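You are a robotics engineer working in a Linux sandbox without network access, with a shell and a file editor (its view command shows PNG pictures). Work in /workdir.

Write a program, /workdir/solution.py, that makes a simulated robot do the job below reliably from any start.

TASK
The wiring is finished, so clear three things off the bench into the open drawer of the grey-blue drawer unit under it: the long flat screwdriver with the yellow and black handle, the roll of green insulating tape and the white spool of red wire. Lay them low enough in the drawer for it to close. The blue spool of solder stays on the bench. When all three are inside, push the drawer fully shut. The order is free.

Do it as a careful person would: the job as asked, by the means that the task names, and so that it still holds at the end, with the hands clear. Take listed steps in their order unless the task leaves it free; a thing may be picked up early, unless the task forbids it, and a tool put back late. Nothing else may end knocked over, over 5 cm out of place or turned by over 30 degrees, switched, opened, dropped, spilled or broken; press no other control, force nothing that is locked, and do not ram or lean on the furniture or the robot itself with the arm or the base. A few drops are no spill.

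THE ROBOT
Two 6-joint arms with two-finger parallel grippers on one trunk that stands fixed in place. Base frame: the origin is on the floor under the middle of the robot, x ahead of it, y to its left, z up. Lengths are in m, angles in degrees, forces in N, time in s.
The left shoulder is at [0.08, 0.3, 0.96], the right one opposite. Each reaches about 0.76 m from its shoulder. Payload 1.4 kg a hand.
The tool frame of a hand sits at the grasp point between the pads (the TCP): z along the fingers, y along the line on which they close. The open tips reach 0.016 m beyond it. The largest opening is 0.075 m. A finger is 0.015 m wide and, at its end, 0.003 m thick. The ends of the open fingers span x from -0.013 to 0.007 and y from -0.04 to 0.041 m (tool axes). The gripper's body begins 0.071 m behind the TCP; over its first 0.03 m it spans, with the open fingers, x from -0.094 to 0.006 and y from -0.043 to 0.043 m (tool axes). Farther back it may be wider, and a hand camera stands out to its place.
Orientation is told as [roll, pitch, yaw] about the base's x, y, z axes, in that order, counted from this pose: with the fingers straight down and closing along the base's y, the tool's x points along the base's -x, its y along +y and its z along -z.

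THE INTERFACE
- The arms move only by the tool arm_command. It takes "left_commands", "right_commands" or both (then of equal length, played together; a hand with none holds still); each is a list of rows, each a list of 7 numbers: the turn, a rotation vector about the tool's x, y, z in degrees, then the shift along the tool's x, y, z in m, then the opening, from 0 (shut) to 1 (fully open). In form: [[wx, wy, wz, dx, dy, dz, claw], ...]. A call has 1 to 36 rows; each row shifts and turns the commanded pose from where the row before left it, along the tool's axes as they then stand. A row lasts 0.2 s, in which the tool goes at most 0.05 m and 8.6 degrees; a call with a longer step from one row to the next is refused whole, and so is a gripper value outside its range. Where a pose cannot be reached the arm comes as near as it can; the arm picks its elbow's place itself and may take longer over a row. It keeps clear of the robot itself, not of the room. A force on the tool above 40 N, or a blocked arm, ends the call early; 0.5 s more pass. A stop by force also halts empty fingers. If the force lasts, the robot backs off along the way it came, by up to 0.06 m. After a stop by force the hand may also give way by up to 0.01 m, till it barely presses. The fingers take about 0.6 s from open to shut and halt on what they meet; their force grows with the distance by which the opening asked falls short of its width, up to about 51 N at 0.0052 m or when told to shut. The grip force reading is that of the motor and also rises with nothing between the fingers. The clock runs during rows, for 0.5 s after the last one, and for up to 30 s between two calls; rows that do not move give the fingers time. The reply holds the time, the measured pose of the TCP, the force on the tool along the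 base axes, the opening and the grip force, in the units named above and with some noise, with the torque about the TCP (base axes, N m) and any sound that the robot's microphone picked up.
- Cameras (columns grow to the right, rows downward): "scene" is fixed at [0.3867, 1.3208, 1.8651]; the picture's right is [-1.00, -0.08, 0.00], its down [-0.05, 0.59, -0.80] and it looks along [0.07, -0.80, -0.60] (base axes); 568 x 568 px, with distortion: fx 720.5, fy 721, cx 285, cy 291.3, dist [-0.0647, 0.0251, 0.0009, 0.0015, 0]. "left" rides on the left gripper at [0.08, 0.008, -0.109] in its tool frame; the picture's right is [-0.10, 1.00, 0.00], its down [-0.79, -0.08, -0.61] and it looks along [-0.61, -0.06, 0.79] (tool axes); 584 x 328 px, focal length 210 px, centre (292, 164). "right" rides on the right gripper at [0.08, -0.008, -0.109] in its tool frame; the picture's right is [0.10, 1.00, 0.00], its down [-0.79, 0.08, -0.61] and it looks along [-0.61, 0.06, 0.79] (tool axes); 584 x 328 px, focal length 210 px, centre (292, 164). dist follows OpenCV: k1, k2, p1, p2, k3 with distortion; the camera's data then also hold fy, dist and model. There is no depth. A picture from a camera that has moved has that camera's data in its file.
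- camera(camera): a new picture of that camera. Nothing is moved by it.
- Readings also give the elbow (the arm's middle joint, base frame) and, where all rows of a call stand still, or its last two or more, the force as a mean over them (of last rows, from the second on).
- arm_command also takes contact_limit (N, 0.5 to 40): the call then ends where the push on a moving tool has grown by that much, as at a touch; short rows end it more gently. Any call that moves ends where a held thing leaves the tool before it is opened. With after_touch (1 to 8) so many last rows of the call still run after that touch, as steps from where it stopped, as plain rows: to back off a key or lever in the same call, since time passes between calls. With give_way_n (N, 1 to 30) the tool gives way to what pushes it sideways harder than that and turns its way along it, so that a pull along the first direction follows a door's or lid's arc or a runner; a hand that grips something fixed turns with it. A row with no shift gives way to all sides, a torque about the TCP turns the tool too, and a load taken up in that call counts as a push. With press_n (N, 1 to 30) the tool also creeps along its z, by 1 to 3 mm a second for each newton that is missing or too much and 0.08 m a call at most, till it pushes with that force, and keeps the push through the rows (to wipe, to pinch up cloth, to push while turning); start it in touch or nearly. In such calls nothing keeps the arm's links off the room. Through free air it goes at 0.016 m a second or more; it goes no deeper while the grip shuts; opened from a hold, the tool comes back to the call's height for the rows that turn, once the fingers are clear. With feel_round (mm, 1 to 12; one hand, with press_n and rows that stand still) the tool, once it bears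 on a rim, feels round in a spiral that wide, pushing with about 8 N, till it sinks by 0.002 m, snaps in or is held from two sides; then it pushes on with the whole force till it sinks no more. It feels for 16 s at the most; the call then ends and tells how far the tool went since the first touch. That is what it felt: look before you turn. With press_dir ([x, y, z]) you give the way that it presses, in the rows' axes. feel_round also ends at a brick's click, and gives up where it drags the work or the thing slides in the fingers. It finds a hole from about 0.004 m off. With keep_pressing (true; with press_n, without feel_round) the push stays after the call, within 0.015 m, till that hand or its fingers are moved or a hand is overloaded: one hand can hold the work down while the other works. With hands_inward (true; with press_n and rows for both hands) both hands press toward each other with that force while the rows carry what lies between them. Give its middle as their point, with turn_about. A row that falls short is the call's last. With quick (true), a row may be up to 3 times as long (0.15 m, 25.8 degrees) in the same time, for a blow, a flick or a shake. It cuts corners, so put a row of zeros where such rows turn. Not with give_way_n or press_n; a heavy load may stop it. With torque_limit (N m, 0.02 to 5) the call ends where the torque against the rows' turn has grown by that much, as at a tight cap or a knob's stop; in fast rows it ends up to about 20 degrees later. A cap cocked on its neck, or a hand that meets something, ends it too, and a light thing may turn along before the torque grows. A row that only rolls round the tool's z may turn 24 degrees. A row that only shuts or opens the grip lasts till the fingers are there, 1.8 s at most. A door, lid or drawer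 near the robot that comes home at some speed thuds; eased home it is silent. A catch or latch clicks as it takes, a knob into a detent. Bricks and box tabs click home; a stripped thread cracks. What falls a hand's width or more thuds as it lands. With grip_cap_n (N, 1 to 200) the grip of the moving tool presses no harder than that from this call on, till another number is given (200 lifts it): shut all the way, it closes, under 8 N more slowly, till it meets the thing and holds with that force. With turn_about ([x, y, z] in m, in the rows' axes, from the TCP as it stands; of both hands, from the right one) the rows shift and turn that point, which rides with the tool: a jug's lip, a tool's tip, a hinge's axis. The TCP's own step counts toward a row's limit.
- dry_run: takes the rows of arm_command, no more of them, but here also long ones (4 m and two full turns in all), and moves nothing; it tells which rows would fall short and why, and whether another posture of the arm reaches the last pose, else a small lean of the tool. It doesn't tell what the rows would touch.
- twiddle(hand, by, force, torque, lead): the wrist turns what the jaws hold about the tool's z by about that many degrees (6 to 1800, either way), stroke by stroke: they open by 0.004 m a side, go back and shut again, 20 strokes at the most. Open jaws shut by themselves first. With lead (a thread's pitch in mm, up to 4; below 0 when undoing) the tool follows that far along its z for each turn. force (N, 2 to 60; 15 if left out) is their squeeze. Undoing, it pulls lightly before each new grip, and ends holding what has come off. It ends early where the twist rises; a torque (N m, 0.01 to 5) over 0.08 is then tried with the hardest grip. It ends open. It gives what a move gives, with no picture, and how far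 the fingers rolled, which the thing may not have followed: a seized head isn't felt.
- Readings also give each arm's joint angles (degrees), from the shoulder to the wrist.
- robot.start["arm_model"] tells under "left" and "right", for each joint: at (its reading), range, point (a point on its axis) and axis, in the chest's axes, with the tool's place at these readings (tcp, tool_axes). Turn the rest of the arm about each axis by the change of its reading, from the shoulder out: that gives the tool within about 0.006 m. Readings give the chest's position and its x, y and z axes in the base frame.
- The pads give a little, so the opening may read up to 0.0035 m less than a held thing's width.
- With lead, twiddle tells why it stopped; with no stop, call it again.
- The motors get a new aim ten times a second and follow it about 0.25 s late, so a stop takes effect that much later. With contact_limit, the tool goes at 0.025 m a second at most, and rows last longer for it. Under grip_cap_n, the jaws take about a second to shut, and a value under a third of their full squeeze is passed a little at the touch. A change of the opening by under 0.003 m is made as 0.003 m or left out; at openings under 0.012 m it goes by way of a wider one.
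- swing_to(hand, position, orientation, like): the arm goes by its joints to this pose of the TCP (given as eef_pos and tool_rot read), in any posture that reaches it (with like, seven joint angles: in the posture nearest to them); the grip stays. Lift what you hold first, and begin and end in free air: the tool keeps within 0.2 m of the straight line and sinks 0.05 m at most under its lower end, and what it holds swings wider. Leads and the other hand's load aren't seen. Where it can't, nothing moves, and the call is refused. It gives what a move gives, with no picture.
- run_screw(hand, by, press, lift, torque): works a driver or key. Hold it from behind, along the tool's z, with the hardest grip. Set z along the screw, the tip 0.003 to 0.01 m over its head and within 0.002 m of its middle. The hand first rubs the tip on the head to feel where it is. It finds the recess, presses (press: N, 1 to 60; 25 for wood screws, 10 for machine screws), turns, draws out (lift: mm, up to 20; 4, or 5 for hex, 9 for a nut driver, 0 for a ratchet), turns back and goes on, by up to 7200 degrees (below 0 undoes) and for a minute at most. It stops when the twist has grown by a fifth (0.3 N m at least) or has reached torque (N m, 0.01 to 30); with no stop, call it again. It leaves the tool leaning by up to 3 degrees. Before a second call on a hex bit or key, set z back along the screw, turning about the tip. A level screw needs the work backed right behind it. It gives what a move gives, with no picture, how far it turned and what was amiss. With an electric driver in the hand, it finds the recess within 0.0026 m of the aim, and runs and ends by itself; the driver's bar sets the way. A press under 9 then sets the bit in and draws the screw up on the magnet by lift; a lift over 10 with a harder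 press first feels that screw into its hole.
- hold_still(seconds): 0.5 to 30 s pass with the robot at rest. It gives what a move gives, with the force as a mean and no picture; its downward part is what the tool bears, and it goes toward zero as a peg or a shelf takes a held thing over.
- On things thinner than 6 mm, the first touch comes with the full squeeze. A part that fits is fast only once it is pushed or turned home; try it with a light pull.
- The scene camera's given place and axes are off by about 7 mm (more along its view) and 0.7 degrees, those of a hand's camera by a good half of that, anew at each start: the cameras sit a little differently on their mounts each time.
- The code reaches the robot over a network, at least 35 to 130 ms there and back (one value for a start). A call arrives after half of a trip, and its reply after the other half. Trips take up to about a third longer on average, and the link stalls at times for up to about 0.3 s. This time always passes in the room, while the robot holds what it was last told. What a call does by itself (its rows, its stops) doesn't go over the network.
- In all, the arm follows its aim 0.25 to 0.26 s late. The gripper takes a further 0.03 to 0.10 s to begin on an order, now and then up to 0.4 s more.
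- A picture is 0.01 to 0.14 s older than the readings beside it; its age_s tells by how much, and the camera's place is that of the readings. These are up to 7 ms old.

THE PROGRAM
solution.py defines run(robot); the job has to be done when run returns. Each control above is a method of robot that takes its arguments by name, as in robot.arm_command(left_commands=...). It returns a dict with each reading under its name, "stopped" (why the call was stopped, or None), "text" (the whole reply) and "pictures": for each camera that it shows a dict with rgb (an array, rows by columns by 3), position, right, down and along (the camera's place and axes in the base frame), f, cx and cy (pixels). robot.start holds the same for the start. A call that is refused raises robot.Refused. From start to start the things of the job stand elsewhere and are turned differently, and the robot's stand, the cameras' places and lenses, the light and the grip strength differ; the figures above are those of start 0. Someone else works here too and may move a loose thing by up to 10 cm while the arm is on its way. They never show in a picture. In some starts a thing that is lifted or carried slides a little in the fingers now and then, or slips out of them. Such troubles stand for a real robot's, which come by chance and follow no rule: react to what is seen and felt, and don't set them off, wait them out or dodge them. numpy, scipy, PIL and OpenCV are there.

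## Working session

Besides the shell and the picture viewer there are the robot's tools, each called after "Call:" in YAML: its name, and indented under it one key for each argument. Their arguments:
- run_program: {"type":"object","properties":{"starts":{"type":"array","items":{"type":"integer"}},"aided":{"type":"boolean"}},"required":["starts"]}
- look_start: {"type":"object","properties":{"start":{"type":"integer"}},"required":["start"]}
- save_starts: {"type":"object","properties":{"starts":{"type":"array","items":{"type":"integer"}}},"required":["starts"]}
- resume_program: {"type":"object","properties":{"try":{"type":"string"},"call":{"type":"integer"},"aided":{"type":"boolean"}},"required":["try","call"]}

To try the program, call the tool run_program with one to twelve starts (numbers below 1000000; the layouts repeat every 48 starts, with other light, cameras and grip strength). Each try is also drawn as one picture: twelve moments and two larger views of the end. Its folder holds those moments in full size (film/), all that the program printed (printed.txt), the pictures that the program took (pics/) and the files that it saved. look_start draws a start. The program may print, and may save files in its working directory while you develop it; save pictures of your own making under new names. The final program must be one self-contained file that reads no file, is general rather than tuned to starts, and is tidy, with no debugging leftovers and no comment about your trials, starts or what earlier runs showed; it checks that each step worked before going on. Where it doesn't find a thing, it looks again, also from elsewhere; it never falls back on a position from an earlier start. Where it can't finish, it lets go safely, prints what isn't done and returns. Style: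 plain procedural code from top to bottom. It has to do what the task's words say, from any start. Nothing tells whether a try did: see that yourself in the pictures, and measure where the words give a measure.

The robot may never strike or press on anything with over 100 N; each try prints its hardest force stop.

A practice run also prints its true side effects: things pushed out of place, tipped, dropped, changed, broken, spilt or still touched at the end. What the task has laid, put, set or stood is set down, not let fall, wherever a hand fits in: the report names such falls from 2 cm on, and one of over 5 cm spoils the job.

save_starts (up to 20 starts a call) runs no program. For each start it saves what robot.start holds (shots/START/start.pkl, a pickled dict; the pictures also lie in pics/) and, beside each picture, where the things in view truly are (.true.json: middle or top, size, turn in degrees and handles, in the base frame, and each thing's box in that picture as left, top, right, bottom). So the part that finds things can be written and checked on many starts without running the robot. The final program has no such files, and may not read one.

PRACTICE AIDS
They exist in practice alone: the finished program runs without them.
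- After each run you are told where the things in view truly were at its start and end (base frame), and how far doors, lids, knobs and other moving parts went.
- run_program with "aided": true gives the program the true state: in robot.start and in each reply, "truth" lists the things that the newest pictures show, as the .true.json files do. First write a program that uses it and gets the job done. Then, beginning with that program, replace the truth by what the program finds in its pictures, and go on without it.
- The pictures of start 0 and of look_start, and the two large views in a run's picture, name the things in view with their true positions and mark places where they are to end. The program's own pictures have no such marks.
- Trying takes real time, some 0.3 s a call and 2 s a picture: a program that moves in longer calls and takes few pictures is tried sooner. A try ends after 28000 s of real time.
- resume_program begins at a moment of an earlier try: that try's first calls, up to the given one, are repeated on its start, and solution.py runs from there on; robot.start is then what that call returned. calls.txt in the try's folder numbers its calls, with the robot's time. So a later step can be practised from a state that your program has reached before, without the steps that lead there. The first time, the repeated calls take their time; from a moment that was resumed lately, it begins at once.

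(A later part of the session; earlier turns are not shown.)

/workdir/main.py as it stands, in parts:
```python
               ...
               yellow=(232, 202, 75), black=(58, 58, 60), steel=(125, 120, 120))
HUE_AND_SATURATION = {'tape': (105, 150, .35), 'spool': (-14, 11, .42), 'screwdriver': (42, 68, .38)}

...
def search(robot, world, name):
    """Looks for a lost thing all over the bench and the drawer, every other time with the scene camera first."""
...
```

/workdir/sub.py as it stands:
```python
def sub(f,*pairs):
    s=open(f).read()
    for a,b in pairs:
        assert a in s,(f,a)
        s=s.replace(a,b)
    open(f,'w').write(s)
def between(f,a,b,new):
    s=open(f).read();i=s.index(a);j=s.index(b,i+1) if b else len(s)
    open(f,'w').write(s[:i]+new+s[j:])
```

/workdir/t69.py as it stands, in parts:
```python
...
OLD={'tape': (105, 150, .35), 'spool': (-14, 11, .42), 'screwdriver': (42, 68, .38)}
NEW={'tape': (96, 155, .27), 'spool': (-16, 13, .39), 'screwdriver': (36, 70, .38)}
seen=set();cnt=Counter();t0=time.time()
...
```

```bash
cd /workdir && sed -n 760,1190p main.py
```

```text
    which, k = np.unravel_index(scores.argmax(), scores.shape)
    return (list(SIDE)[which], poses[k]) if scores.max() > 0 else None


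def route(world, hand, goal, load=None):
    """A curve from the hand's aim to a pose, within reach and clear of the room. A load stays over bench and drawer."""
    start, share = world['aim'][hand], np.linspace(0, 1, 17)[:, None]
    bows = grid(BOWS, BOWS, [0, .06, .14], [-.5, 0, .5])
    middles = (start + goal) / 2 + np.c_[bows[:, :3], bows[:, 3:] * (goal - start)[3:]]
    paths = (1 - share) ** 2 * start + 2 * share * (1 - share) * middles[:, None] + share ** 2 * goal
    room = arm(hand, paths)[0]
    length = np.linalg.norm(np.diff(paths[..., :3], axis=1), axis=2).sum(1)
    cost = length + .02 * abs(bows[:, 3]) + .1 * bows[:, 2] + (np.maximum(14 - room, 0) ** 2).mean(1) / 100
    if load is not None:
        x, y, _ = np.moveaxis(to_bench(world['bench'], paths[..., :3]), -1, 0)
        cost += np.mean(~((x > .28) & (y > -.29) | (x > .085) & (abs(y) < .135)), 1)
    k = np.argsort(cost)[:200]
    blocks, tops = obstacles(world)
    clear = np.where(room[k] > 0, clearance(hand, paths[k], FULL_OPENING, blocks + tops, tops), .02)
    if load is not None:
        clear = np.minimum(clear, gap(carried(paths[k], load), blocks + tops))
    return paths[k[np.argmin(cost[k] + (np.maximum(.035 - clear, 0) ** 2).mean(1) * 4000)], 1:]


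# Moving

def reading(world, hand):
    """The hand's measured pose."""
    rotation = Rot.from_euler('xyz', world['reply'][hand + '_tool_rot'], degrees=True)
    return np.r_[world['reply'][hand + '_eef_pos'], rotation.as_euler('ZXY', degrees=True) * [1, 1, -1]]


def lag(world, hand):
    """How far the hand rests short of its aim (x, y, z)."""
    return (world['aim'][hand] - reading(world, hand))[:3]


def move(robot, world, hand, path, opening=None, step=.03, **options):
    """Moves the hand's aim to a pose or through several, by so much a row. False if it was stopped or fell short."""
    if opening is not None:
        world['claw'][hand] = opening / FULL_OPENING
    path = np.vstack([world['aim'][hand], path])
    legs = np.diff(path, axis=0)
    effort = np.maximum(np.linalg.norm(legs[:, :3], axis=1) / step, abs(legs[:, 3:]).sum(1) / 7 + 1e-6)
    effort = np.r_[0, effort.cumsum()]
    marks = np.linspace(0, effort[-1], int(effort[-1]) + 2)
    poses = np.stack([np.interp(marks, effort, column) for column in path.T], 1)
    frames = axes(poses)
    turns = Rot.from_matrix(frames[:-1].transpose(0, 2, 1) @ frames[1:]).as_rotvec(degrees=True)
    shifts = np.einsum('nij,ni->nj', frames[:-1], np.diff(poses[:, :3], axis=0))
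    rows = np.c_[turns, shifts, np.full(len(turns), world['claw'][hand])]
    for k in range(0, len(rows), 36):
        try:
            world['reply'] = robot.arm_command(**{hand + '_commands': rows[k:k + 36].tolist()}, **options)
        except robot.Refused:
            world['aim'][hand] = poses[k]
            return False
        if world['reply']['stopped'] or 'out of reach' in world['reply']['text']:
            world['aim'][hand] = reading(world, hand)
            return False
    world['aim'][hand] = path[-1]
    return True


def lift(robot, world, hand, height, opening=None, step=.03):
    """Moves the hand's aim straight up, or down for a height below 0."""
    return move(robot, world, hand, raised(world['aim'][hand], height), opening, step)


def reach(robot, world, hand, goal, step=.015, tolerance=.004):
    """Moves until the reading itself is at the goal, aiming beyond it by what the soft joints lag."""
    for _ in range(3):
        if not move(robot, world, hand, goal + np.r_[np.clip(lag(world, hand), -.02, .02), 0, 0, 0], step=step):
            return False
        if np.linalg.norm((goal - reading(world, hand))[:3]) < tolerance:
            break
    return True


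def travel(robot, world, hand, goal, opening):
    """Takes an empty hand through the free air above the bench's level, after the other one has made room."""
    if world['busy'] not in (None, hand):
        park(robot, world)
    world['busy'] = hand
    for _ in range(2):
        if np.any(abs(world['aim'][hand] - reading(world, hand)) > [.035, .035, .035, 5, 5, 5]):
            world['aim'][hand] = reading(world, hand)
        if world['aim'][hand][2] < BENCH_Z:
            move(robot, world, hand, aloft(world['aim'][hand]))
        if move(robot, world, hand, route(world, hand, aloft(goal)), opening):
            return goal[2] >= CARRY_Z or move(robot, world, hand, goal)
    return False


def resting(hand):
    return np.r_[shoulder(hand) + [.12, .26 * SIDE[hand], .03], 65 * SIDE[hand], 0, 0]


def park(robot, world):
    """Takes the hand that is at work back to the robot's side."""
    if world['busy']:
        travel(robot, world, world['busy'], resting(world['busy']), 0)
        world['busy'] = None


def carry(robot, world, hand, pose, load):
    """Takes a load to a pose: on a curve above the bench's level, else straight, and slowly near a support."""
    heights = np.array([world['aim'][hand][2], pose[2]])
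    if heights.min() > BENCH_Z + .05:
        return move(robot, world, hand, route(world, hand, pose, load), step=.02)
    return move(robot, world, hand, pose, step=.025 if np.ptp(heights) > .15 else .012)


# Looking

def overview(robot):
    return prepare(robot.camera(camera='scene')['pictures']['scene'])


def look(robot, world, hand):
    """A new view from a hand, corrected by the surest measure of its camera's mount so far."""
    picture = robot.camera(camera=hand)['pictures'][hand]
    pose, width = reading(world, hand), world['reply'][hand + '_width']
    world['mount'][hand] = max(world['mount'][hand], mount_error(picture, pose, width), key=lambda mount: mount[1])
    return hand_view(picture, pose, width, world['mount'][hand][0])


def sight(world, views, name, level=BENCH_Z):
    """Notes where a thing lies, averaged over the views that agree. Gives its state as seen, or None."""
    before = world['things'].get(name)
    fits = [locate(view, name, world['bench'], level, before) for view in views]
    best, found = max(fits, key=lambda f: f[1])
    expected = found > 0 and before is not None and shifted(name, best, before) < .055
    if found < (.4 if expected else .55) - (.09 if level == FLOOR_Z else 0):
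        return None
    agreeing = [state for state, match in fits if match > .8 * found and np.linalg.norm((state - best)[:2]) < .07]
    best[:3] = np.mean(agreeing, 0)[:3]
    world['things'][name] = np.r_[best[:2], level, best[3], 0, 0]
    return best


def survey(robot, world):
    """Finds the furniture and the things, from up to three pairs of viewpoints. False if the furniture isn't found."""
    for hand in SIDE:
        lift(robot, world, hand, .08, 0)
    for ahead, aside, height in ((.30, .17, .97), (.26, .08, 1.0), (.34, .26, 1.02)):
        near, wide = [], []
        for hand, side in SIDE.items():
            between = [.325, .39 * side, .98, 20 * side, 0, 0]
            move(robot, world, hand, [between, [.42, .22 * side, 1.10, -12 * side, 0, 25]])
            wide.append(look(robot, world, hand))
            move(robot, world, hand, [ahead, aside * side, height, -25 * side, 0, 0])
            near.append(look(robot, world, hand))
            move(robot, world, hand, [between, resting(hand)])
        scene = overview(robot)
        world['bench'] = find_furniture(scene, near, wide)
        if world['bench'] is not None:
            for name in FORMS:
                sight(world, [scene], name)
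                sight(world, [scene] + near + wide, name)
            return True
    return False


def likeliest_form(world, view, name, level):
    """The form of a thing that fits a view best with the least camera error. Its noted state passes to that form."""
    before, scores = world['things'].pop(name, None), {name: 0}
    for form in FORMS[thing(name)]:
        if level == FLOOR_Z or form not in PROPPED:
            state, found = locate(view, form, world['bench'], level, before)
            if found:
                scores[form] = found - min(.006 * state[4:] @ state[4:], .25) + .04 * (form == name)
    form = max(scores, key=scores.get)
    if before is not None:
        world['things'][form] = before
    return form


def recheck(robot, world, hand, name):
    """Looks at a thing from where the hand is. Gives its state as seen, or None if it is gone or in another form."""
    view, level = look(robot, world, hand), world['things'][name][2]
    form = likeliest_form(world, view, name, level) if level == FLOOR_Z else name
    state = sight(world, [view], form, level)
    if state is None:
        del world['things'][form]
    return state if form == name else None


def inspect(robot, world, name, spot):
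    """Goes to look for a thing round a spot. Gives the form in which it is seen; if none, it is forgotten."""
    plan = plan_look(world, spot)
    if plan:
        travel(robot, world, *plan, 0)
        view = look(robot, world, plan[0])
        name = likeliest_form(world, view, name, spot[2])
        if sight(world, [view], name, spot[2]) is not None:
            return name
    world['things'].pop(name, None)
    return None


def search(robot, world, name):
    """Looks for a lost thing all over the bench and the drawer, every other time with the scene camera first."""
    world['searches'][name] += 1
    if world['searches'][name] % 2:
        park(robot, world)
        if sight(world, [overview(robot)], name) is not None:
            return
    for spot in to_room(world['bench'], np.array(SEARCH_SPOTS)):
        if inspect(robot, world, name, spot):
            return


# Handling

def in_grip(world, plan):
    """Whether the fingers stand as far apart as the thing is wide."""
    return max(plan['width'] - .012, .0015) < world['reply'][plan['hand'] + '_width'] < plan['width'] + .009


def let_go(robot, world, name, plan):
    """Opens the fingers at a thing that lies on its support, draws them back and looks at it again."""
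    hand = plan['hand']
    lift(robot, world, hand, .006, plan['opening'], step=.002)
    move(robot, world, hand, hovering(world['aim'][hand]), step=.02)
    recheck(robot, world, hand, name)


def take(robot, world, name, plan):
    """Closes in on a thing by sight and grips it. False if it has moved or the grip missed."""
    hand, planned = plan['hand'], world['things'][name]
    if not travel(robot, world, hand, hovering(plan['grasp']), plan['opening']):
        return False
    state = recheck(robot, world, hand, name)
    if state is None or shifted(name, state, planned) > .02:
        return False
    for stage, distance in enumerate((.035, 0, 0)):
        turned = 0 if name in FLAT else wrap(state[3] - planned[3])
        goal = holding(name, state, plan['grasp'][3:] + [turned, 0, 0], plan)
        miss = (goal - reading(world, hand))[:3] @ axes(goal)
        if stage == 2 and (np.all(abs(miss) < [.006, .004, .006]) or lag(world, hand)[2] < -.016):
            break
        reach(robot, world, hand, backed(goal, distance), .01, .004 if distance else np.inf)
        seen = sight(world, [look(robot, world, hand)], name, planned[2])
        if (seen is None and distance) or (seen is not None and shifted(name, seen, state) > .025):
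            move(robot, world, hand, hovering(goal))
            return False
        state = state if seen is None else seen
    pressed = -lag(world, hand)[2]
    if pressed > .017:
        lift(robot, world, hand, pressed - .015)
    move(robot, world, hand, world['aim'][hand], 0, grip_cap_n=GRIP_N[thing(name)])
    if in_grip(world, plan):
        return True
    let_go(robot, world, name, plan)
    return False


def pull_nearer(robot, world, name, plan):
    """Slides a thing toward the robot with the shut fingertips on its top, unless it has moved."""
    hand, planned, shift = plan['hand'], world['things'][name], plan['last'] - plan['first']
    back = level_step(bearing(hand, planned)[0], -1)
    if not travel(robot, world, hand, raised(plan['first'] + .07 * back, .07), 0):
        return
    state = recheck(robot, world, hand, name)
    if state is None or shifted(name, state, planned) > .035:
        return
    reach(robot, world, hand, raised(plan['first'] + (state - planned) * [1, 1, .5, 0, 0, 0] + .015 * back, .03))
    state = recheck(robot, world, hand, name)
    if state is not None and shifted(name, state, planned) < .045:
        error = (state - planned) * [1, 1, 1, 0, 0, 0]
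        reach(robot, world, hand, raised(plan['first'] + error, .008), .008)
        if lift(robot, world, hand, -.028, step=.006):
            move(robot, world, hand, world['aim'][hand] + shift - error * (1 - UPWARD), step=.008)
            world['things'][name] = planned + shift
        lift(robot, world, hand, .06, step=.012)
    move(robot, world, hand, raised(world['aim'][hand] + .05 * back, .04))
    state = recheck(robot, world, hand, name) if name in world['things'] else None
    if state is not None and shifted(name, state, planned) < .015:
        world['misses'][name] += 1


def draw_nearer(robot, world, name, plan):
    """Grips the screwdriver and draws it over the bench."""
    hand = plan['hand']
    if take(robot, world, name, plan):
        eased = raised(reading(world, hand), .012)
        move(robot, world, hand, [eased, np.r_[plan['last'][:2], eased[2], plan['last'][3:]]], step=.01)
        world['things'][name] = plan['state']
        let_go(robot, world, name, plan)


def set_down(robot, world, hand, width, pose, aside):
    """Lowers the held thing to about a pose until it is felt to rest, eases off, lets go and lifts the hand.

    If it comes to rest well above that pose, it has met something, and is lowered again a step aside.
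    """
    for steps in range(3):
        spot = pose + steps * aside
        if steps:
            move(robot, world, hand, [raised(spot - aside, .075), raised(spot, .075)], step=.01)
        move(robot, world, hand, raised(spot, .032), step=.008)
        free = max(lag(world, hand)[2], -.004)
        for _ in range(11):
            if free - lag(world, hand)[2] > .005 or not lift(robot, world, hand, -.005):
                break
        if reading(world, hand)[2] - pose[2] < .026:
            break
    lift(robot, world, hand, .007)
    move(robot, world, hand, world['aim'][hand], min(width + .014, FULL_OPENING))
    move(robot, world, hand, raised(backed(world['aim'][hand], .015), .04), step=.01)


def store(robot, world, name, plan):
    """Lays the held thing in the drawer and checks it there. If it slips out or the way is barred, the hand returns."""
    hand, way, grasp, state = plan['hand'], plan['way'], reading(world, plan['hand']), world['things'].pop(name)
    load = thing_balls(name, state)
    load[:, :3] = (load[:, :3] - grasp[:3]) @ axes(grasp)
    way_out = [hovering(grasp), aloft(hovering(grasp))] if stored(state) else [raised(backed(grasp, .03), .042)]
    stops = way_out + list(way[:3])
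    for k, pose in enumerate(stops):
        if not (carry(robot, world, hand, pose, load) and in_grip(world, plan)):
            for passed in reversed(stops[:k]):
                carry(robot, world, hand, passed, load)
            if in_grip(world, plan):
                set_down(robot, world, hand, plan['width'], grasp, 0)
            move(robot, world, hand, hovering(grasp), plan['opening'], step=.015)
            sight(world, [look(robot, world, hand)], name, state[2])
            return
    form = plan['form']
    side = np.sign(to_bench(world['bench'], thing_balls(form, plan['state'])[:, :3])[:, 1].mean())
    set_down(robot, world, hand, plan['width'], way[3], level_step(world['bench'][3] - 90, .02 * side))
    world['things'][form] = plan['state']
    views = [look(robot, world, hand)]
    move(robot, world, hand, way[1], step=.015)
    views.append(look(robot, world, hand))
    if sight(world, views, form, FLOOR_Z) is None:
        form = inspect(robot, world, form, plan['state'][:3])
    if form and form not in PROPPED:
        world['laid'].add(thing(name))


def lay_again(robot, world, name):
    """Takes up a thing that has fallen into the drawer and lays it down. Where no hand fits in, it stays as it lies."""
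    plan = best_storing(world, name)
    world['retakes'][thing(name)] += 1
    if world['retakes'][thing(name)] > RETAKES:
        world['laid'].add(thing(name))
    elif plan is None:
        inspect(robot, world, name, world['things'][name][:3])
    elif take(robot, world, name, plan):
        store(robot, world, name, plan)


def clear_one(robot, world, names):
    """Stores one of the things, or brings one nearer, or else takes a closer look at them."""
    name, plan = next_step(world, names)
    if plan is None:
        world['impasses'] += 1
        for name in names:
            inspect(robot, world, name, world['things'][name][:3])
    elif 'way' not in plan:
        world['pulls'][name] += 1
        bring_nearer = draw_nearer if 'grasp' in plan else pull_nearer
        bring_nearer(robot, world, name, plan)
    elif take(robot, world, name, plan):
        store(robot, world, name, plan)


def shut_drawer(robot, world, hands):
    """Pushes the drawer until it goes no farther. True if its catch clicked or it stands where a shut drawer does."""
    plan, inward = plan_push(world, hands), level_step(world['bench'][3], 1)
    if plan is None or not travel(robot, world, plan['hand'], plan['start'], 0):
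        return False
    hand, clicked, usual_lag = plan['hand'], False, .02
    if reach(robot, world, hand, plan['start']):
        stroke = line(plan['first'], plan['last'] - .02 * inward, 8)
        creep = stroke[-1] + np.outer(np.arange(1, 19) * .005, inward)
        for pose in [*stroke, *creep]:
            before = reading(world, hand)
            going = move(robot, world, hand, pose, step=.008)
            clicked = clicked or 'click' in world['reply']['text']
            behind, stalled = lag(world, hand) @ inward[:3], (reading(world, hand) - before) @ inward < .002
            if not going or behind > .07 or (stalled and (clicked or behind > usual_lag + .02)):
                break
            if not stalled:
                usual_lag = max(usual_lag, min(behind, .04))
    short = (plan['last'] - reading(world, hand)) @ inward
    move(robot, world, hand, plan['start'], step=.02)
    return clicked or short < .012


# The job

def run(robot):
    world = dict(reply=robot.start, busy=None, claw=dict.fromkeys(SIDE, 1),
                 mount=dict.fromkeys(SIDE, (np.zeros(3), .4)), things={}, laid=set(),
                 pulls=Counter(), misses=Counter(), searches=Counter(), retakes=Counter(), impasses=0)
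    world['aim'] = {hand: reading(world, hand) for hand in SIDE}
    if not survey(robot, world):
        print('Not done: the drawer was not found, so nothing was moved.')
        return

    for _ in range(ROUNDS):
        known = [thing(name) for name in world['things']]
        lost = [name for name in FORMS if name not in known and world['searches'][name] < RETRIES]
        for name in lost:
            search(robot, world, name)
        waiting = [name for name in world['things'] if thing(name) not in world['laid']]
        fallen = [name for name in waiting if stored(world['things'][name])]
        if fallen:
            lay_again(robot, world, fallen[0])
        elif waiting and world['impasses'] < RETRIES:
            clear_one(robot, world, waiting)
        elif not lost:
            break

    inside = [thing(name) for name, state in world['things'].items() if stored(state) and name not in PROPPED]
    missing = [name for name in FORMS if name not in inside]
    if missing:
        print('Not done: the drawer stays open. Not lying low in it: the ' + ' and the '.join(missing) + '.')
    elif not any(shut_drawer(robot, world, hands) for hands in (SIDE, ['right'], ['left'])):
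        print('Not done: all three things are in the drawer, but it did not shut fully.')
    park(robot, world)
```

```bash
cd /workdir && python - <<'E'
from sub import sub
sub('main.py', ("{'tape': (105, 150, .35), 'spool': (-14, 11, .42), 'screwdriver': (42, 68, .38)}", "{'tape': (96, 155, .27), 'spool': (-16, 13, .39), 'screwdriver': (36, 70, .38)}"))
E
grep -n "HUE_AND_SAT" main.py; awk 'length>120' main.py; cp main.py main_v6.py; cp main.py solution.py
python - <<'E'
import ast,re
src=open('/workdir/main.py').read()
t=ast.parse(src)
names=[n.id for n in ast.walk(t) if isinstance(n,ast.Name) and isinstance(n.ctx,ast.Load)]
for node in t.body:
    if isinstance(node,ast.FunctionDef):
        if node.name not in names and node.name!='run': print('unused fn',node.name)
    if isinstance(node,ast.Assign):
        for n in ast.walk(node):
            if isinstance(n,ast.Name) and isinstance(n.ctx,ast.Store) and n.id not in names: print('unused',n.id)
print([l for l in src.splitlines() if re.search(r'truth|open\(|trial|start \d|debug',l)])
E
```

```text
67:HUE_AND_SATURATION = {'tape': (96, 155, .27), 'spool': (-16, 13, .39), 'screwdriver': (36, 70, .38)}
369:    low, high, least = HUE_AND_SATURATION[thing(name)]
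[]
```

Call:
run_program:
  starts: [600,601,602,603,604,605,606,607,608,609,610,611]

```text
start 600: the program ran to its end; ended at 213 s after 137 calls; force stops 0; side effects: none; picture: runs/046_start600/film.png
truly, at the start (base frame, m): flat screwdriver middle [0.688, -0.11, 0.865], turned -18.0 degrees; second drawer inside top [0.548, -0.07, 0.503], turned -90.0 degrees; insulating tape middle [0.712, 0.12, 0.859], turned -124.0 degrees; spool of red wire middle [0.632, -0.325, 0.864], turned -52.0 degrees; second drawer middle [0.491, -0.07, 0.511], slid to 0.25 (shut 0.0, open 0.395); new brass piezo disc middle [0.805, 0.17, 0.85], turned -90.0 degrees
truly, at the end (base frame, m): flat screwdriver middle [0.739, -0.108, 0.518], turned 88.0 degrees; insulating tape middle [0.671, 0.028, 0.512], turned 167.0 degrees; spool of red wire middle [0.645, -0.153, 0.517], turned -49.0 degrees; second drawer middle [0.741, -0.07, 0.511], slid to -0.0 (shut 0.0, open 0.395)
truly, parts that move: second drawer slides from 0 (shut) to 395 (open) mm: 250 at the start, 0 to 250 on the way, -0 at the end; top drawer slides from 0 (shut) to 395 (open) mm: 0 at the start, 0 to 0 on the way, 0 at the end; glue gun trigger turns from 0 (shut) to 24 (open) degrees: -0 at the start, -0 to -0 on the way, -0 at the end; amplifier power key slides from 0 (shut) to 1 (open) mm: -0 at the start, -0 to -0 on the way, -0 at the end; amplifier gain knob turns from 0 (shut) to 270 (open) degrees: 0 at the start, 0 to 0 on the way, 0 at the end; third drawer slides from 0 (shut) to 395 (open) mm: 0 at the start, 0 to 0 on the way, 0 at the end; bottom drawer slides from 0 (shut) to 395 (open) mm: 0 at the start, 0 to 0 on the way, 0 at the end

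start 601: the program ran to its end; ended at 263 s after 158 calls; force stops 0; side effects: none; picture: runs/046_start601/film.png
truly, at the start (base frame, m): flat screwdriver middle [0.674, 0.048, 0.865], turned -103.0 degrees; second drawer inside top [0.548, -0.02, 0.503], turned -90.0 degrees; insulating tape middle [0.726, 0.343, 0.859], turned -43.0 degrees; spool of red wire middle [0.703, -0.217, 0.864], turned -153.0 degrees; second drawer middle [0.491, -0.02, 0.511], slid to 0.25 (shut 0.0, open 0.395); new brass piezo disc middle [0.805, 0.22, 0.85], turned -90.0 degrees
truly, at the end (base frame, m): flat screwdriver middle [0.729, 0.024, 0.51], turned -92.0 degrees; insulating tape middle [0.641, 0.067, 0.512], turned -52.0 degrees; second drawer middle [0.741, -0.02, 0.511], slid to -0.0 (shut 0.0, open 0.395)
truly, parts that move: second drawer slides from 0 (shut) to 395 (open) mm: 250 at the start, -0 to 250 on the way, -0 at the end; top drawer slides from 0 (shut) to 395 (open) mm: 0 at the start, 0 to 0 on the way, 0 at the end; amplifier gain knob turns from 0 (shut) to 270 (open) degrees: 0 at the start, 0 to 0 on the way, 0 at the end; glue gun trigger turns from 0 (shut) to 24 (open) degrees: -0 at the start, -0 to -0 on the way, -0 at the end; third drawer slides from 0 (shut) to 395 (open) mm: 0 at the start, 0 to 0 on the way, 0 at the end; bottom drawer slides from 0 (shut) to 395 (open) mm: 0 at the start, 0 to 0 on the way, 0 at the end; fume fan switch turns from -12 (shut) to 12 (open) degrees: -12 at the start, -12 to -12 on the way, -12 at the end

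start 602: the program ran to its end; ended at 324 s after 180 calls; force stops 0; side effects: none; picture: runs/046_start602/film.png
truly, at the start (base frame, m): flat screwdriver middle [0.602, 0.099, 0.865], turned 172.0 degrees; second drawer inside top [0.498, -0.07, 0.503], turned -90.0 degrees; insulating tape middle [0.51, 0.261, 0.859], turned 74.0 degrees; spool of red wire middle [0.645, -0.329, 0.864], turned 6.0 degrees; second drawer middle [0.441, -0.07, 0.511], slid to 0.25 (shut 0.0, open 0.395); new brass piezo disc middle [0.755, 0.17, 0.85], turned -90.0 degrees
truly, at the end (base frame, m): flat screwdriver middle [0.665, -0.032, 0.518], turned 50.0 degrees; insulating tape middle [0.632, 0.02, 0.512], turned -10.0 degrees; second drawer middle [0.691, -0.07, 0.511], slid to -0.0 (shut 0.0, open 0.395)
truly, parts that move: second drawer slides from 0 (shut) to 395 (open) mm: 250 at the start, 0 to 250 on the way, -0 at the end; top drawer slides from 0 (shut) to 395 (open) mm: 0 at the start, 0 to 0 on the way, 0 at the end; amplifier gain knob turns from 0 (shut) to 270 (open) degrees: 0 at the start, 0 to 0 on the way, 0 at the end; glue gun trigger turns from 0 (shut) to 24 (open) degrees: -0 at the start, -0 to -0 on the way, -0 at the end; third drawer slides from 0 (shut) to 395 (open) mm: 0 at the start, 0 to 0 on the way, 0 at the end; bottom drawer slides from 0 (shut) to 395 (open) mm: 0 at the start, 0 to 0 on the way, 0 at the end; fume fan switch turns from -12 (shut) to 12 (open) degrees: -12 at the start, -12 to -12 on the way, -12 at the end

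start 603: the program ran to its end; ended at 260 s after 139 calls; force stops 0; side effects: none; picture: runs/046_start603/film.png
truly, at the start (base frame, m): flat screwdriver middle [0.569, -0.011, 0.865], turned -95.0 degrees; second drawer inside top [0.498, -0.12, 0.503], turned -90.0 degrees; insulating tape middle [0.684, 0.123, 0.859], turned 104.0 degrees; spool of red wire middle [0.706, -0.185, 0.864], turned -118.0 degrees; second drawer middle [0.441, -0.12, 0.511], slid to 0.25 (shut 0.0, open 0.395); new brass piezo disc middle [0.755, 0.12, 0.85], turned -90.0 degrees; top drawer middle [0.691, -0.12, 0.616], slid to 0.0 (shut 0.0, open 0.395); glue stick in the gun middle [0.842, -0.325, 0.865], turned -170.0 degrees
truly, at the end (base frame, m): flat screwdriver middle [0.701, -0.078, 0.518], turned -92.0 degrees; insulating tape middle [0.61, -0.025, 0.512], turned 101.0 degrees; second drawer middle [0.691, -0.12, 0.511], slid to -0.0 (shut 0.0, open 0.395)
truly, parts that move: second drawer slides from 0 (shut) to 395 (open) mm: 250 at the start, 0 to 250 on the way, -0 at the end; top drawer slides from 0 (shut) to 395 (open) mm: 0 at the start, 0 to 0 on the way, 0 at the end; amplifier power key slides from 0 (shut) to 1 (open) mm: -0 at the start, -0 to -0 on the way, -0 at the end; amplifier gain knob turns from 0 (shut) to 270 (open) degrees: 0 at the start, 0 to 0 on the way, 0 at the end; glue gun trigger turns from 0 (shut) to 24 (open) degrees: -0 at the start, -0 to -0 on the way, -0 at the end; third drawer slides from 0 (shut) to 395 (open) mm: 0 at the start, 0 to 0 on the way, 0 at the end; bottom drawer slides from 0 (shut) to 395 (open) mm: 0 at the start, 0 to 0 on the way, 0 at the end

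start 604: the program ran to its end; ended at 233 s after 144 calls; force stops 0; side effects: none; picture: runs/046_start604/film.png
truly, at the start (base frame, m): flat screwdriver middle [0.667, -0.141, 0.865], turned -131.0 degrees; second drawer inside top [0.548, -0.12, 0.503], turned -90.0 degrees; insulating tape middle [0.69, 0.252, 0.859], turned 114.0 degrees; spool of red wire middle [0.651, -0.288, 0.864], turned -2.0 degrees; second drawer middle [0.491, -0.12, 0.511], slid to 0.25 (shut 0.0, open 0.395); new brass piezo disc middle [0.805, 0.12, 0.85], turned -90.0 degrees
truly, at the end (base frame, m): flat screwdriver middle [0.703, -0.157, 0.518], turned -59.0 degrees; insulating tape middle [0.667, -0.022, 0.512], turned 43.0 degrees; spool of red wire middle [0.671, -0.231, 0.517], turned 93.0 degrees; second drawer middle [0.741, -0.12, 0.511], slid to -0.0 (shut 0.0, open 0.395)
truly, parts that move: second drawer slides from 0 (shut) to 395 (open) mm: 250 at the start, 0 to 250.1 on the way, -0 at the end; glue gun trigger turns from 0 (shut) to 24 (open) degrees: -0 at the start, -0 to -0 on the way, -0 at the end; top drawer slides from 0 (shut) to 395 (open) mm: 0 at the start, 0 to 0 on the way, 0 at the end; amplifier power key slides from 0 (shut) to 1 (open) mm: -0 at the start, -0 to -0 on the way, -0 at the end; amplifier gain knob turns from 0 (shut) to 270 (open) degrees: 0 at the start, 0 to 0 on the way, 0 at the end; third drawer slides from 0 (shut) to 395 (open) mm: 0 at the start, 0 to 0 on the way, 0 at the end; bottom drawer slides from 0 (shut) to 395 (open) mm: 0 at the start, 0 to 0 on the way, 0 at the end

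start 605: the program ran to its end; ended at 211 s after 129 calls; force stops 0; side effects: none; picture: runs/046_start605/film.png
truly, at the start (base frame, m): flat screwdriver middle [0.579, 0.134, 0.865], turned 100.0 degrees; second drawer inside top [0.548, -0.02, 0.503], turned -90.0 degrees; insulating tape middle [0.681, 0.121, 0.859], turned -173.0 degrees; spool of red wire middle [0.678, -0.212, 0.864], turned -62.0 degrees; second drawer middle [0.491, -0.02, 0.511], slid to 0.25 (shut 0.0, open 0.395)
truly, at the end (base frame, m): flat screwdriver middle [0.706, 0.021, 0.518], turned 58.0 degrees; insulating tape middle [0.683, 0.081, 0.512], turned 133.0 degrees; spool of red wire middle [0.675, -0.134, 0.517], turned 13.0 degrees; second drawer middle [0.741, -0.02, 0.511], slid to -0.0 (shut 0.0, open 0.395)
truly, parts that move: second drawer slides from 0 (shut) to 395 (open) mm: 250 at the start, -0 to 250 on the way, -0 at the end; top drawer slides from 0 (shut) to 395 (open) mm: 0 at the start, 0 to 0 on the way, 0 at the end; glue gun trigger turns from 0 (shut) to 24 (open) degrees: -0 at the start, -0 to -0 on the way, -0 at the end; amplifier gain knob turns from 0 (shut) to 270 (open) degrees: 0 at the start, 0 to 0 on the way, 0 at the end; third drawer slides from 0 (shut) to 395 (open) mm: 0 at the start, 0 to 0 on the way, 0 at the end; bottom drawer slides from 0 (shut) to 395 (open) mm: 0 at the start, 0 to 0 on the way, 0 at the end

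start 606: the program ran to its end; ended at 242 s after 146 calls; force stops 0; side effects: none; picture: runs/046_start606/film.png
truly, at the start (base frame, m): flat screwdriver middle [0.662, -0.088, 0.865], turned -142.0 degrees; second drawer inside top [0.598, -0.12, 0.503], turned -90.0 degrees; insulating tape middle [0.75, 0.289, 0.859], turned 82.0 degrees; spool of red wire middle [0.814, -0.251, 0.864], turned -119.0 degrees; second drawer middle [0.541, -0.12, 0.511], slid to 0.25 (shut 0.0, open 0.395)
truly, at the end (base frame, m): flat screwdriver middle [0.769, -0.098, 0.518], turned -120.0 degrees; second drawer inside top [0.848, -0.12, 0.503], turned -90.0 degrees; insulating tape middle [0.698, -0.045, 0.512], turned 73.0 degrees; second drawer middle [0.791, -0.12, 0.511], slid to -0.0 (shut 0.0, open 0.395)
truly, parts that move: second drawer slides from 0 (shut) to 395 (open) mm: 250 at the start, -0 to 250 on the way, -0 at the end; top drawer slides from 0 (shut) to 395 (open) mm: 0 at the start, 0 to 0 on the way, 0 at the end; glue gun trigger turns from 0 (shut) to 24 (open) degrees: -0 at the start, -0 to -0 on the way, -0 at the end; amplifier gain knob turns from 0 (shut) to 270 (open) degrees: 0 at the start, 0 to 0 on the way, 0 at the end; third drawer slides from 0 (shut) to 395 (open) mm: 0 at the start, 0 to 0 on the way, 0 at the end; bottom drawer slides from 0 (shut) to 395 (open) mm: 0 at the start, 0 to 0 on the way, 0 at the end

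start 607: the program ran to its end; ended at 225 s after 142 calls; force stops 0; side effects: none; picture: runs/046_start607/film.png
truly, at the start (base frame, m): flat screwdriver middle [0.678, -0.045, 0.865], turned -87.0 degrees; second drawer inside top [0.548, -0.07, 0.503], turned -90.0 degrees; insulating tape middle [0.581, 0.266, 0.859], turned 79.0 degrees; spool of red wire middle [0.62, -0.254, 0.864], turned -54.0 degrees; second drawer middle [0.491, -0.07, 0.511], slid to 0.25 (shut 0.0, open 0.395); new brass piezo disc middle [0.805, 0.17, 0.85], turned -90.0 degrees
truly, at the end (base frame, m): flat screwdriver middle [0.708, -0.123, 0.518], turned -72.0 degrees; insulating tape middle [0.678, 0.019, 0.512], turned -8.0 degrees; second drawer middle [0.741, -0.07, 0.511], slid to -0.0 (shut 0.0, open 0.395)
truly, parts that move: second drawer slides from 0 (shut) to 395 (open) mm: 250 at the start, -0 to 250.2 on the way, -0 at the end; top drawer slides from 0 (shut) to 395 (open) mm: 0 at the start, 0 to 0 on the way, 0 at the end; glue gun trigger turns from 0 (shut) to 24 (open) degrees: -0 at the start, -0 to -0 on the way, -0 at the end; amplifier gain knob turns from 0 (shut) to 270 (open) degrees: 0 at the start, 0 to 0 on the way, 0 at the end; third drawer slides from 0 (shut) to 395 (open) mm: 0 at the start, 0 to 0 on the way, 0 at the end; bottom drawer slides from 0 (shut) to 395 (open) mm: 0 at the start, 0 to 0 on the way, 0 at the end

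start 608: the program ran to its end; ended at 284 s after 174 calls; force stops 0; side effects: none; picture: runs/046_start608/film.png
truly, at the start (base frame, m): flat screwdriver middle [0.696, -0.066, 0.865], turned -68.0 degrees; second drawer inside top [0.598, -0.07, 0.503], turned -90.0 degrees; insulating tape middle [0.714, 0.116, 0.859], turned -23.0 degrees; spool of red wire middle [0.748, -0.312, 0.864], turned -121.0 degrees; second drawer middle [0.541, -0.07, 0.511], slid to 0.25 (shut 0.0, open 0.395)
truly, at the end (base frame, m): flat screwdriver middle [0.793, -0.114, 0.513], turned 78.0 degrees; insulating tape middle [0.713, 0.02, 0.512], turned -94.0 degrees; second drawer middle [0.791, -0.07, 0.511], slid to -0.0 (shut 0.0, open 0.395)
truly, parts that move: second drawer slides from 0 (shut) to 395 (open) mm: 250 at the start, -0 to 250 on the way, -0 at the end; top drawer slides from 0 (shut) to 395 (open) mm: 0 at the start, 0 to 0 on the way, 0 at the end; glue gun trigger turns from 0 (shut) to 24 (open) degrees: -0 at the start, -0 to -0 on the way, -0 at the end; amplifier gain knob turns from 0 (shut) to 270 (open) degrees: 0 at the start, 0 to 0 on the way, 0 at the end; third drawer slides from 0 (shut) to 395 (open) mm: 0 at the start, 0 to 0 on the way, 0 at the end; bottom drawer slides from 0 (shut) to 395 (open) mm: 0 at the start, 0 to 0 on the way, 0 at the end; fume fan switch turns from -12 (shut) to 12 (open) degrees: -12 at the start, -12 to -12 on the way, -12 at the end

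start 609: the program ran to its end; ended at 219 s after 135 calls; force stops 0; side effects: none; picture: runs/046_start609/film.png
truly, at the start (base frame, m): flat screwdriver middle [0.634, -0.049, 0.865], turned 90.0 degrees; second drawer inside top [0.548, -0.07, 0.503], turned -90.0 degrees; insulating tape middle [0.593, 0.23, 0.859], turned -144.0 degrees; spool of red wire middle [0.707, -0.248, 0.864], turned 162.0 degrees; second drawer middle [0.491, -0.07, 0.511], slid to 0.25 (shut 0.0, open 0.395); new brass piezo disc middle [0.805, 0.17, 0.85], turned -90.0 degrees
truly, at the end (base frame, m): flat screwdriver middle [0.738, -0.117, 0.518], turned 97.0 degrees; insulating tape middle [0.677, 0.028, 0.512], turned 139.0 degrees; second drawer middle [0.741, -0.07, 0.511], slid to -0.0 (shut 0.0, open 0.395)
truly, parts that move: second drawer slides from 0 (shut) to 395 (open) mm: 250 at the start, 0 to 250 on the way, -0 at the end; glue gun trigger turns from 0 (shut) to 24 (open) degrees: -0 at the start, -0 to -0 on the way, -0 at the end; top drawer slides from 0 (shut) to 395 (open) mm: 0 at the start, 0 to 0 on the way, 0 at the end; amplifier gain knob turns from 0 (shut) to 270 (open) degrees: 0 at the start, 0 to 0 on the way, 0 at the end; amplifier power key slides from 0 (shut) to 1 (open) mm: -0 at the start, -0 to -0 on the way, -0 at the end; third drawer slides from 0 (shut) to 395 (open) mm: 0 at the start, 0 to 0 on the way, 0 at the end; bottom drawer slides from 0 (shut) to 395 (open) mm: 0 at the start, 0 to 0 on the way, 0 at the end; fume fan switch turns from -12 (shut) to 12 (open) degrees: -12 at the start, -12 to -12 on the way, -12 at the end

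start 610: the program ran to its end; ended at 201 s after 121 calls; force stops 0; side effects: none; picture: runs/046_start610/film.png
truly, at the start (base frame, m): flat screwdriver middle [0.554, 0.069, 0.865], turned 17.0 degrees; second drawer inside top [0.498, -0.12, 0.503], turned -90.0 degrees; insulating tape middle [0.65, 0.182, 0.859], turned 101.0 degrees; spool of red wire middle [0.55, -0.294, 0.864], turned 135.0 degrees; second drawer middle [0.441, -0.12, 0.511], slid to 0.25 (shut 0.0, open 0.395); new brass piezo disc middle [0.755, 0.12, 0.85], turned -90.0 degrees; top drawer middle [0.691, -0.12, 0.616], slid to 0.0 (shut 0.0, open 0.395)
truly, at the end (base frame, m): flat screwdriver middle [0.649, -0.07, 0.518], turned 46.0 degrees; insulating tape middle [0.625, -0.016, 0.512], turned 20.0 degrees; second drawer middle [0.691, -0.12, 0.511], slid to -0.0 (shut 0.0, open 0.395)
truly, parts that move: second drawer slides from 0 (shut) to 395 (open) mm: 250 at the start, -0 to 250 on the way, -0 at the end; top drawer slides from 0 (shut) to 395 (open) mm: 0 at the start, 0 to 0 on the way, 0 at the end; third drawer slides from 0 (shut) to 395 (open) mm: 0 at the start, 0 to 0 on the way, 0 at the end; bottom drawer slides from 0 (shut) to 395 (open) mm: 0 at the start, 0 to 0 on the way, 0 at the end; amplifier gain knob turns from 0 (shut) to 270 (open) degrees: 0 at the start, 0 to 0 on the way, 0 at the end; glue gun trigger turns from 0 (shut) to 24 (open) degrees: -0 at the start, -0 to -0 on the way, -0 at the end

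start 611: the program ran to its end; ended at 225 s after 146 calls; force stops 0; side effects: none; picture: runs/046_start611/film.png
truly, at the start (base frame, m): flat screwdriver middle [0.695, -0.08, 0.865], turned 170.0 degrees; second drawer inside top [0.548, -0.07, 0.503], turned -90.0 degrees; insulating tape middle [0.673, 0.183, 0.859], turned -47.0 degrees; spool of red wire middle [0.687, -0.26, 0.864], turned -96.0 degrees; second drawer middle [0.491, -0.07, 0.511], slid to 0.25 (shut 0.0, open 0.395); new brass piezo disc middle [0.805, 0.17, 0.85], turned -90.0 degrees
truly, at the end (base frame, m): flat screwdriver middle [0.701, -0.121, 0.518], turned -63.0 degrees; insulating tape middle [0.67, 0.024, 0.512], turned -122.0 degrees; second drawer middle [0.741, -0.07, 0.511], slid to -0.0 (shut 0.0, open 0.395)
truly, parts that move: second drawer slides from 0 (shut) to 395 (open) mm: 250 at the start, -0 to 250 on the way, -0 at the end; top drawer slides from 0 (shut) to 395 (open) mm: 0 at the start, 0 to 0 on the way, 0 at the end; glue gun trigger turns from 0 (shut) to 24 (open) degrees: -0 at the start, -0 to -0 on the way, -0 at the end; amplifier power key slides from 0 (shut) to 1 (open) mm: -0 at the start, -0 to -0 on the way, -0 at the end; amplifier gain knob turns from 0 (shut) to 270 (open) degrees: 0 at the start, 0 to 0 on the way, 0 at the end; third drawer slides from 0 (shut) to 395 (open) mm: 0 at the start, 0 to 0 on the way, 0 at the end; bottom drawer slides from 0 (shut) to 395 (open) mm: 0 at the start, 0 to 0 on the way, 0 at the end; fume fan switch turns from -12 (shut) to 12 (open) degrees: -12 at the start, -12 to -12 on the way, -12 at the end
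```

```bash
cd /workdir && for s in $(seq 600 611); do echo "== $s: $(cat runs/046_start$s/printed.txt | head -3)  pics: $(ls runs/046_start$s/pics/*.png | wc -l)"; done; ls runs/046_start601 runs/046_start601/film; ls runs/046_start601/pics | tail -8; cat sheet.py; tail -30 runs/046_start601/calls.txt | cut -c1-200
```

```text
== 600:   pics: 31
== 601:   pics: 36
== 602:   pics: 45
== 603:   pics: 31
== 604:   pics: 30
== 605:   pics: 27
== 606:   pics: 34
== 607:   pics: 31
== 608:   pics: 39
== 609:   pics: 29
== 610:   pics: 24
== 611:   pics: 31
runs/046_start601:
calls.txt
film
film.png
pics
printed.txt
solution.py

runs/046_start601/film:
00_0s.png
01_17s.png
02_37s.png
03_57s.png
04_77s.png
05_96s.png
06_108s.png
07_133s.png
08_157s.png
09_191s.png
10_230s.png
11_263s.png
139_right.json
139_right.png
141_right.json
141_right.png
161_right.json
161_right.png
163_right.json
163_right.png
import sys,cv2,numpy as np,glob
run=sys.argv[1];ims=[]
for k in sys.argv[2:]:
    f=glob.glob(f'runs/{run}/pics/{int(k):03d}_*.png')[0];im=cv2.imread(f)
    im=cv2.convertScaleAbs(im,alpha=np.clip(190/(np.percentile(im,97)+1),1,3))
    if im.shape[0]>400: im=cv2.resize(im,(328,328));im=cv2.copyMakeBorder(im,0,0,128,128,0)
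    cv2.putText(im,f.split('/')[-1],(5,20),0,.6,(0,255,255),2);ims.append(im)
while len(ims)%3: ims.append(0*ims[0])
cv2.imwrite('pics/a.jpg',np.vstack([np.hstack(ims[i:i+3]) for i in range(0,len(ims),3)]))
129 210.9 s arm_command
130 211.8 s arm_command
131 212.6 s arm_command
132 213.6 s arm_command
133 215.4 s arm_command
134 215.5 s camera
135 216.7 s arm_command
136 216.8 s camera
137 220.2 s arm_command
138 224.2 s arm_command
139 230.1 s arm_command
140 233.3 s arm_command
141 234.2 s arm_command
142 235.8 s arm_command
143 237.2 s arm_command
144 238.6 s arm_command
145 240.0 s arm_command
146 241.4 s arm_command
147 242.8 s arm_command
148 244.2 s arm_command
149 245.6 s arm_command
150 246.4 s arm_command
151 247.2 s arm_command
152 248.1 s arm_command
153 248.9 s arm_command
154 249.7 s arm_command
155 250.5 s arm_command
156 254.1 s arm_command
157 257.3 s arm_command
158 263.2 s arm_command
```

View /workdir/runs/046_start601/film.png

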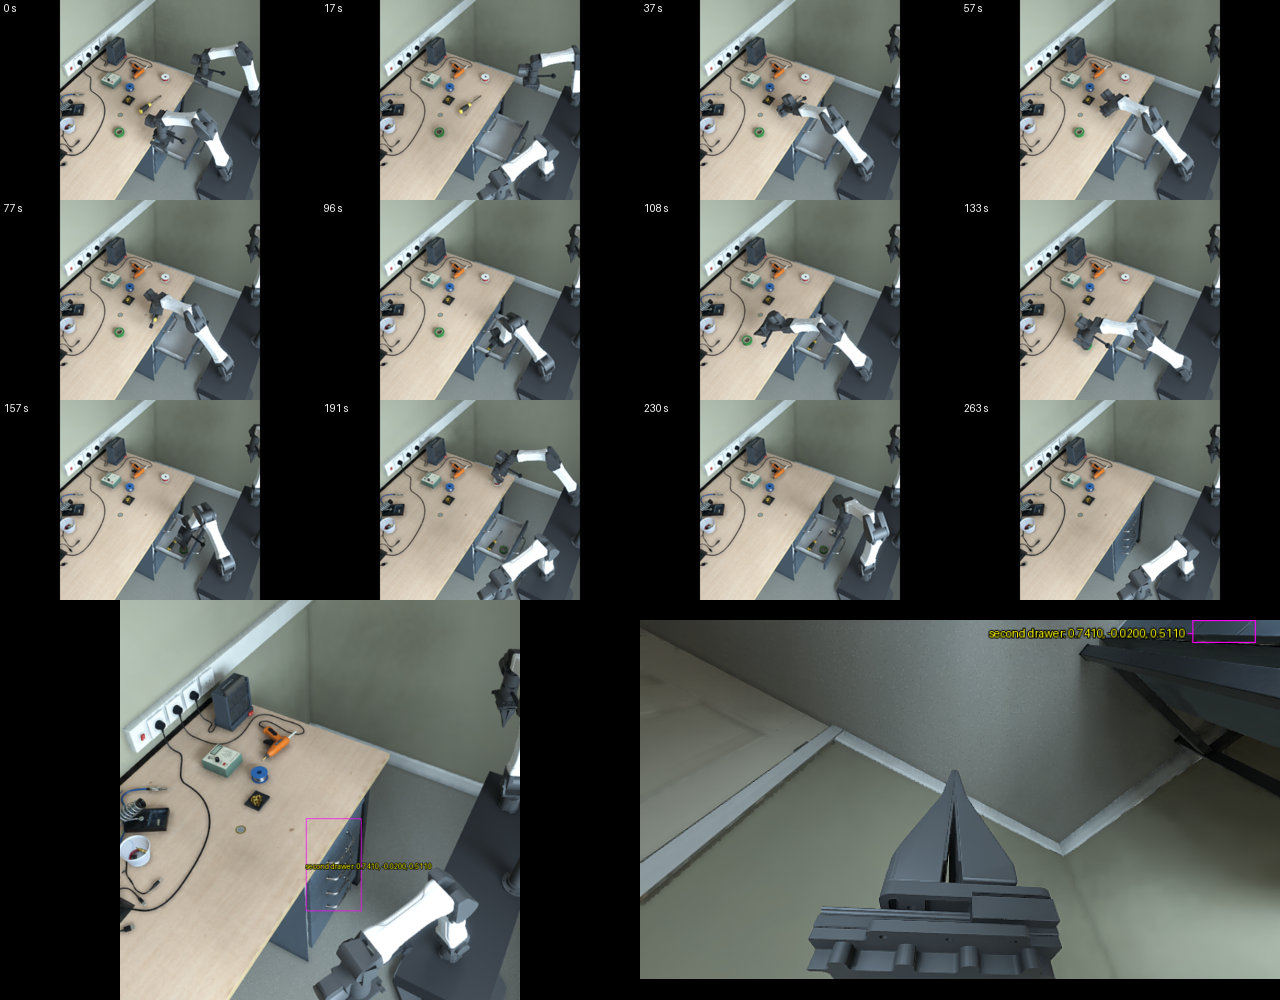

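```bash
cd /workdir && cat > lastpics.py <<'E'
import sys,cv2,numpy as np,glob
ims=[]
for d in sorted(glob.glob(f'runs/{sys.argv[1]}_start*')):
    f=sorted(glob.glob(d+'/pics/*.png'))[-1];im=cv2.imread(f)
    im=cv2.convertScaleAbs(im,alpha=np.clip(190/(np.percentile(im,97)+1),1,3))
    if im.shape[0]>400: im=cv2.resize(im,(328,328));im=cv2.copyMakeBorder(im,0,0,128,128,0)
    cv2.putText(im,d.split('_')[-1]+' '+f.split('/')[-1],(5,20),0,.6,(0,255,255),2);ims.append(im)
while len(ims)%3: ims.append(0*ims[0])
cv2.imwrite('pics/a.jpg',np.vstack([np.hstack(ims[i:i+3]) for i in range(0,len(ims),3)]))
E
python lastpics.py 046
```

```text
(no output)
```

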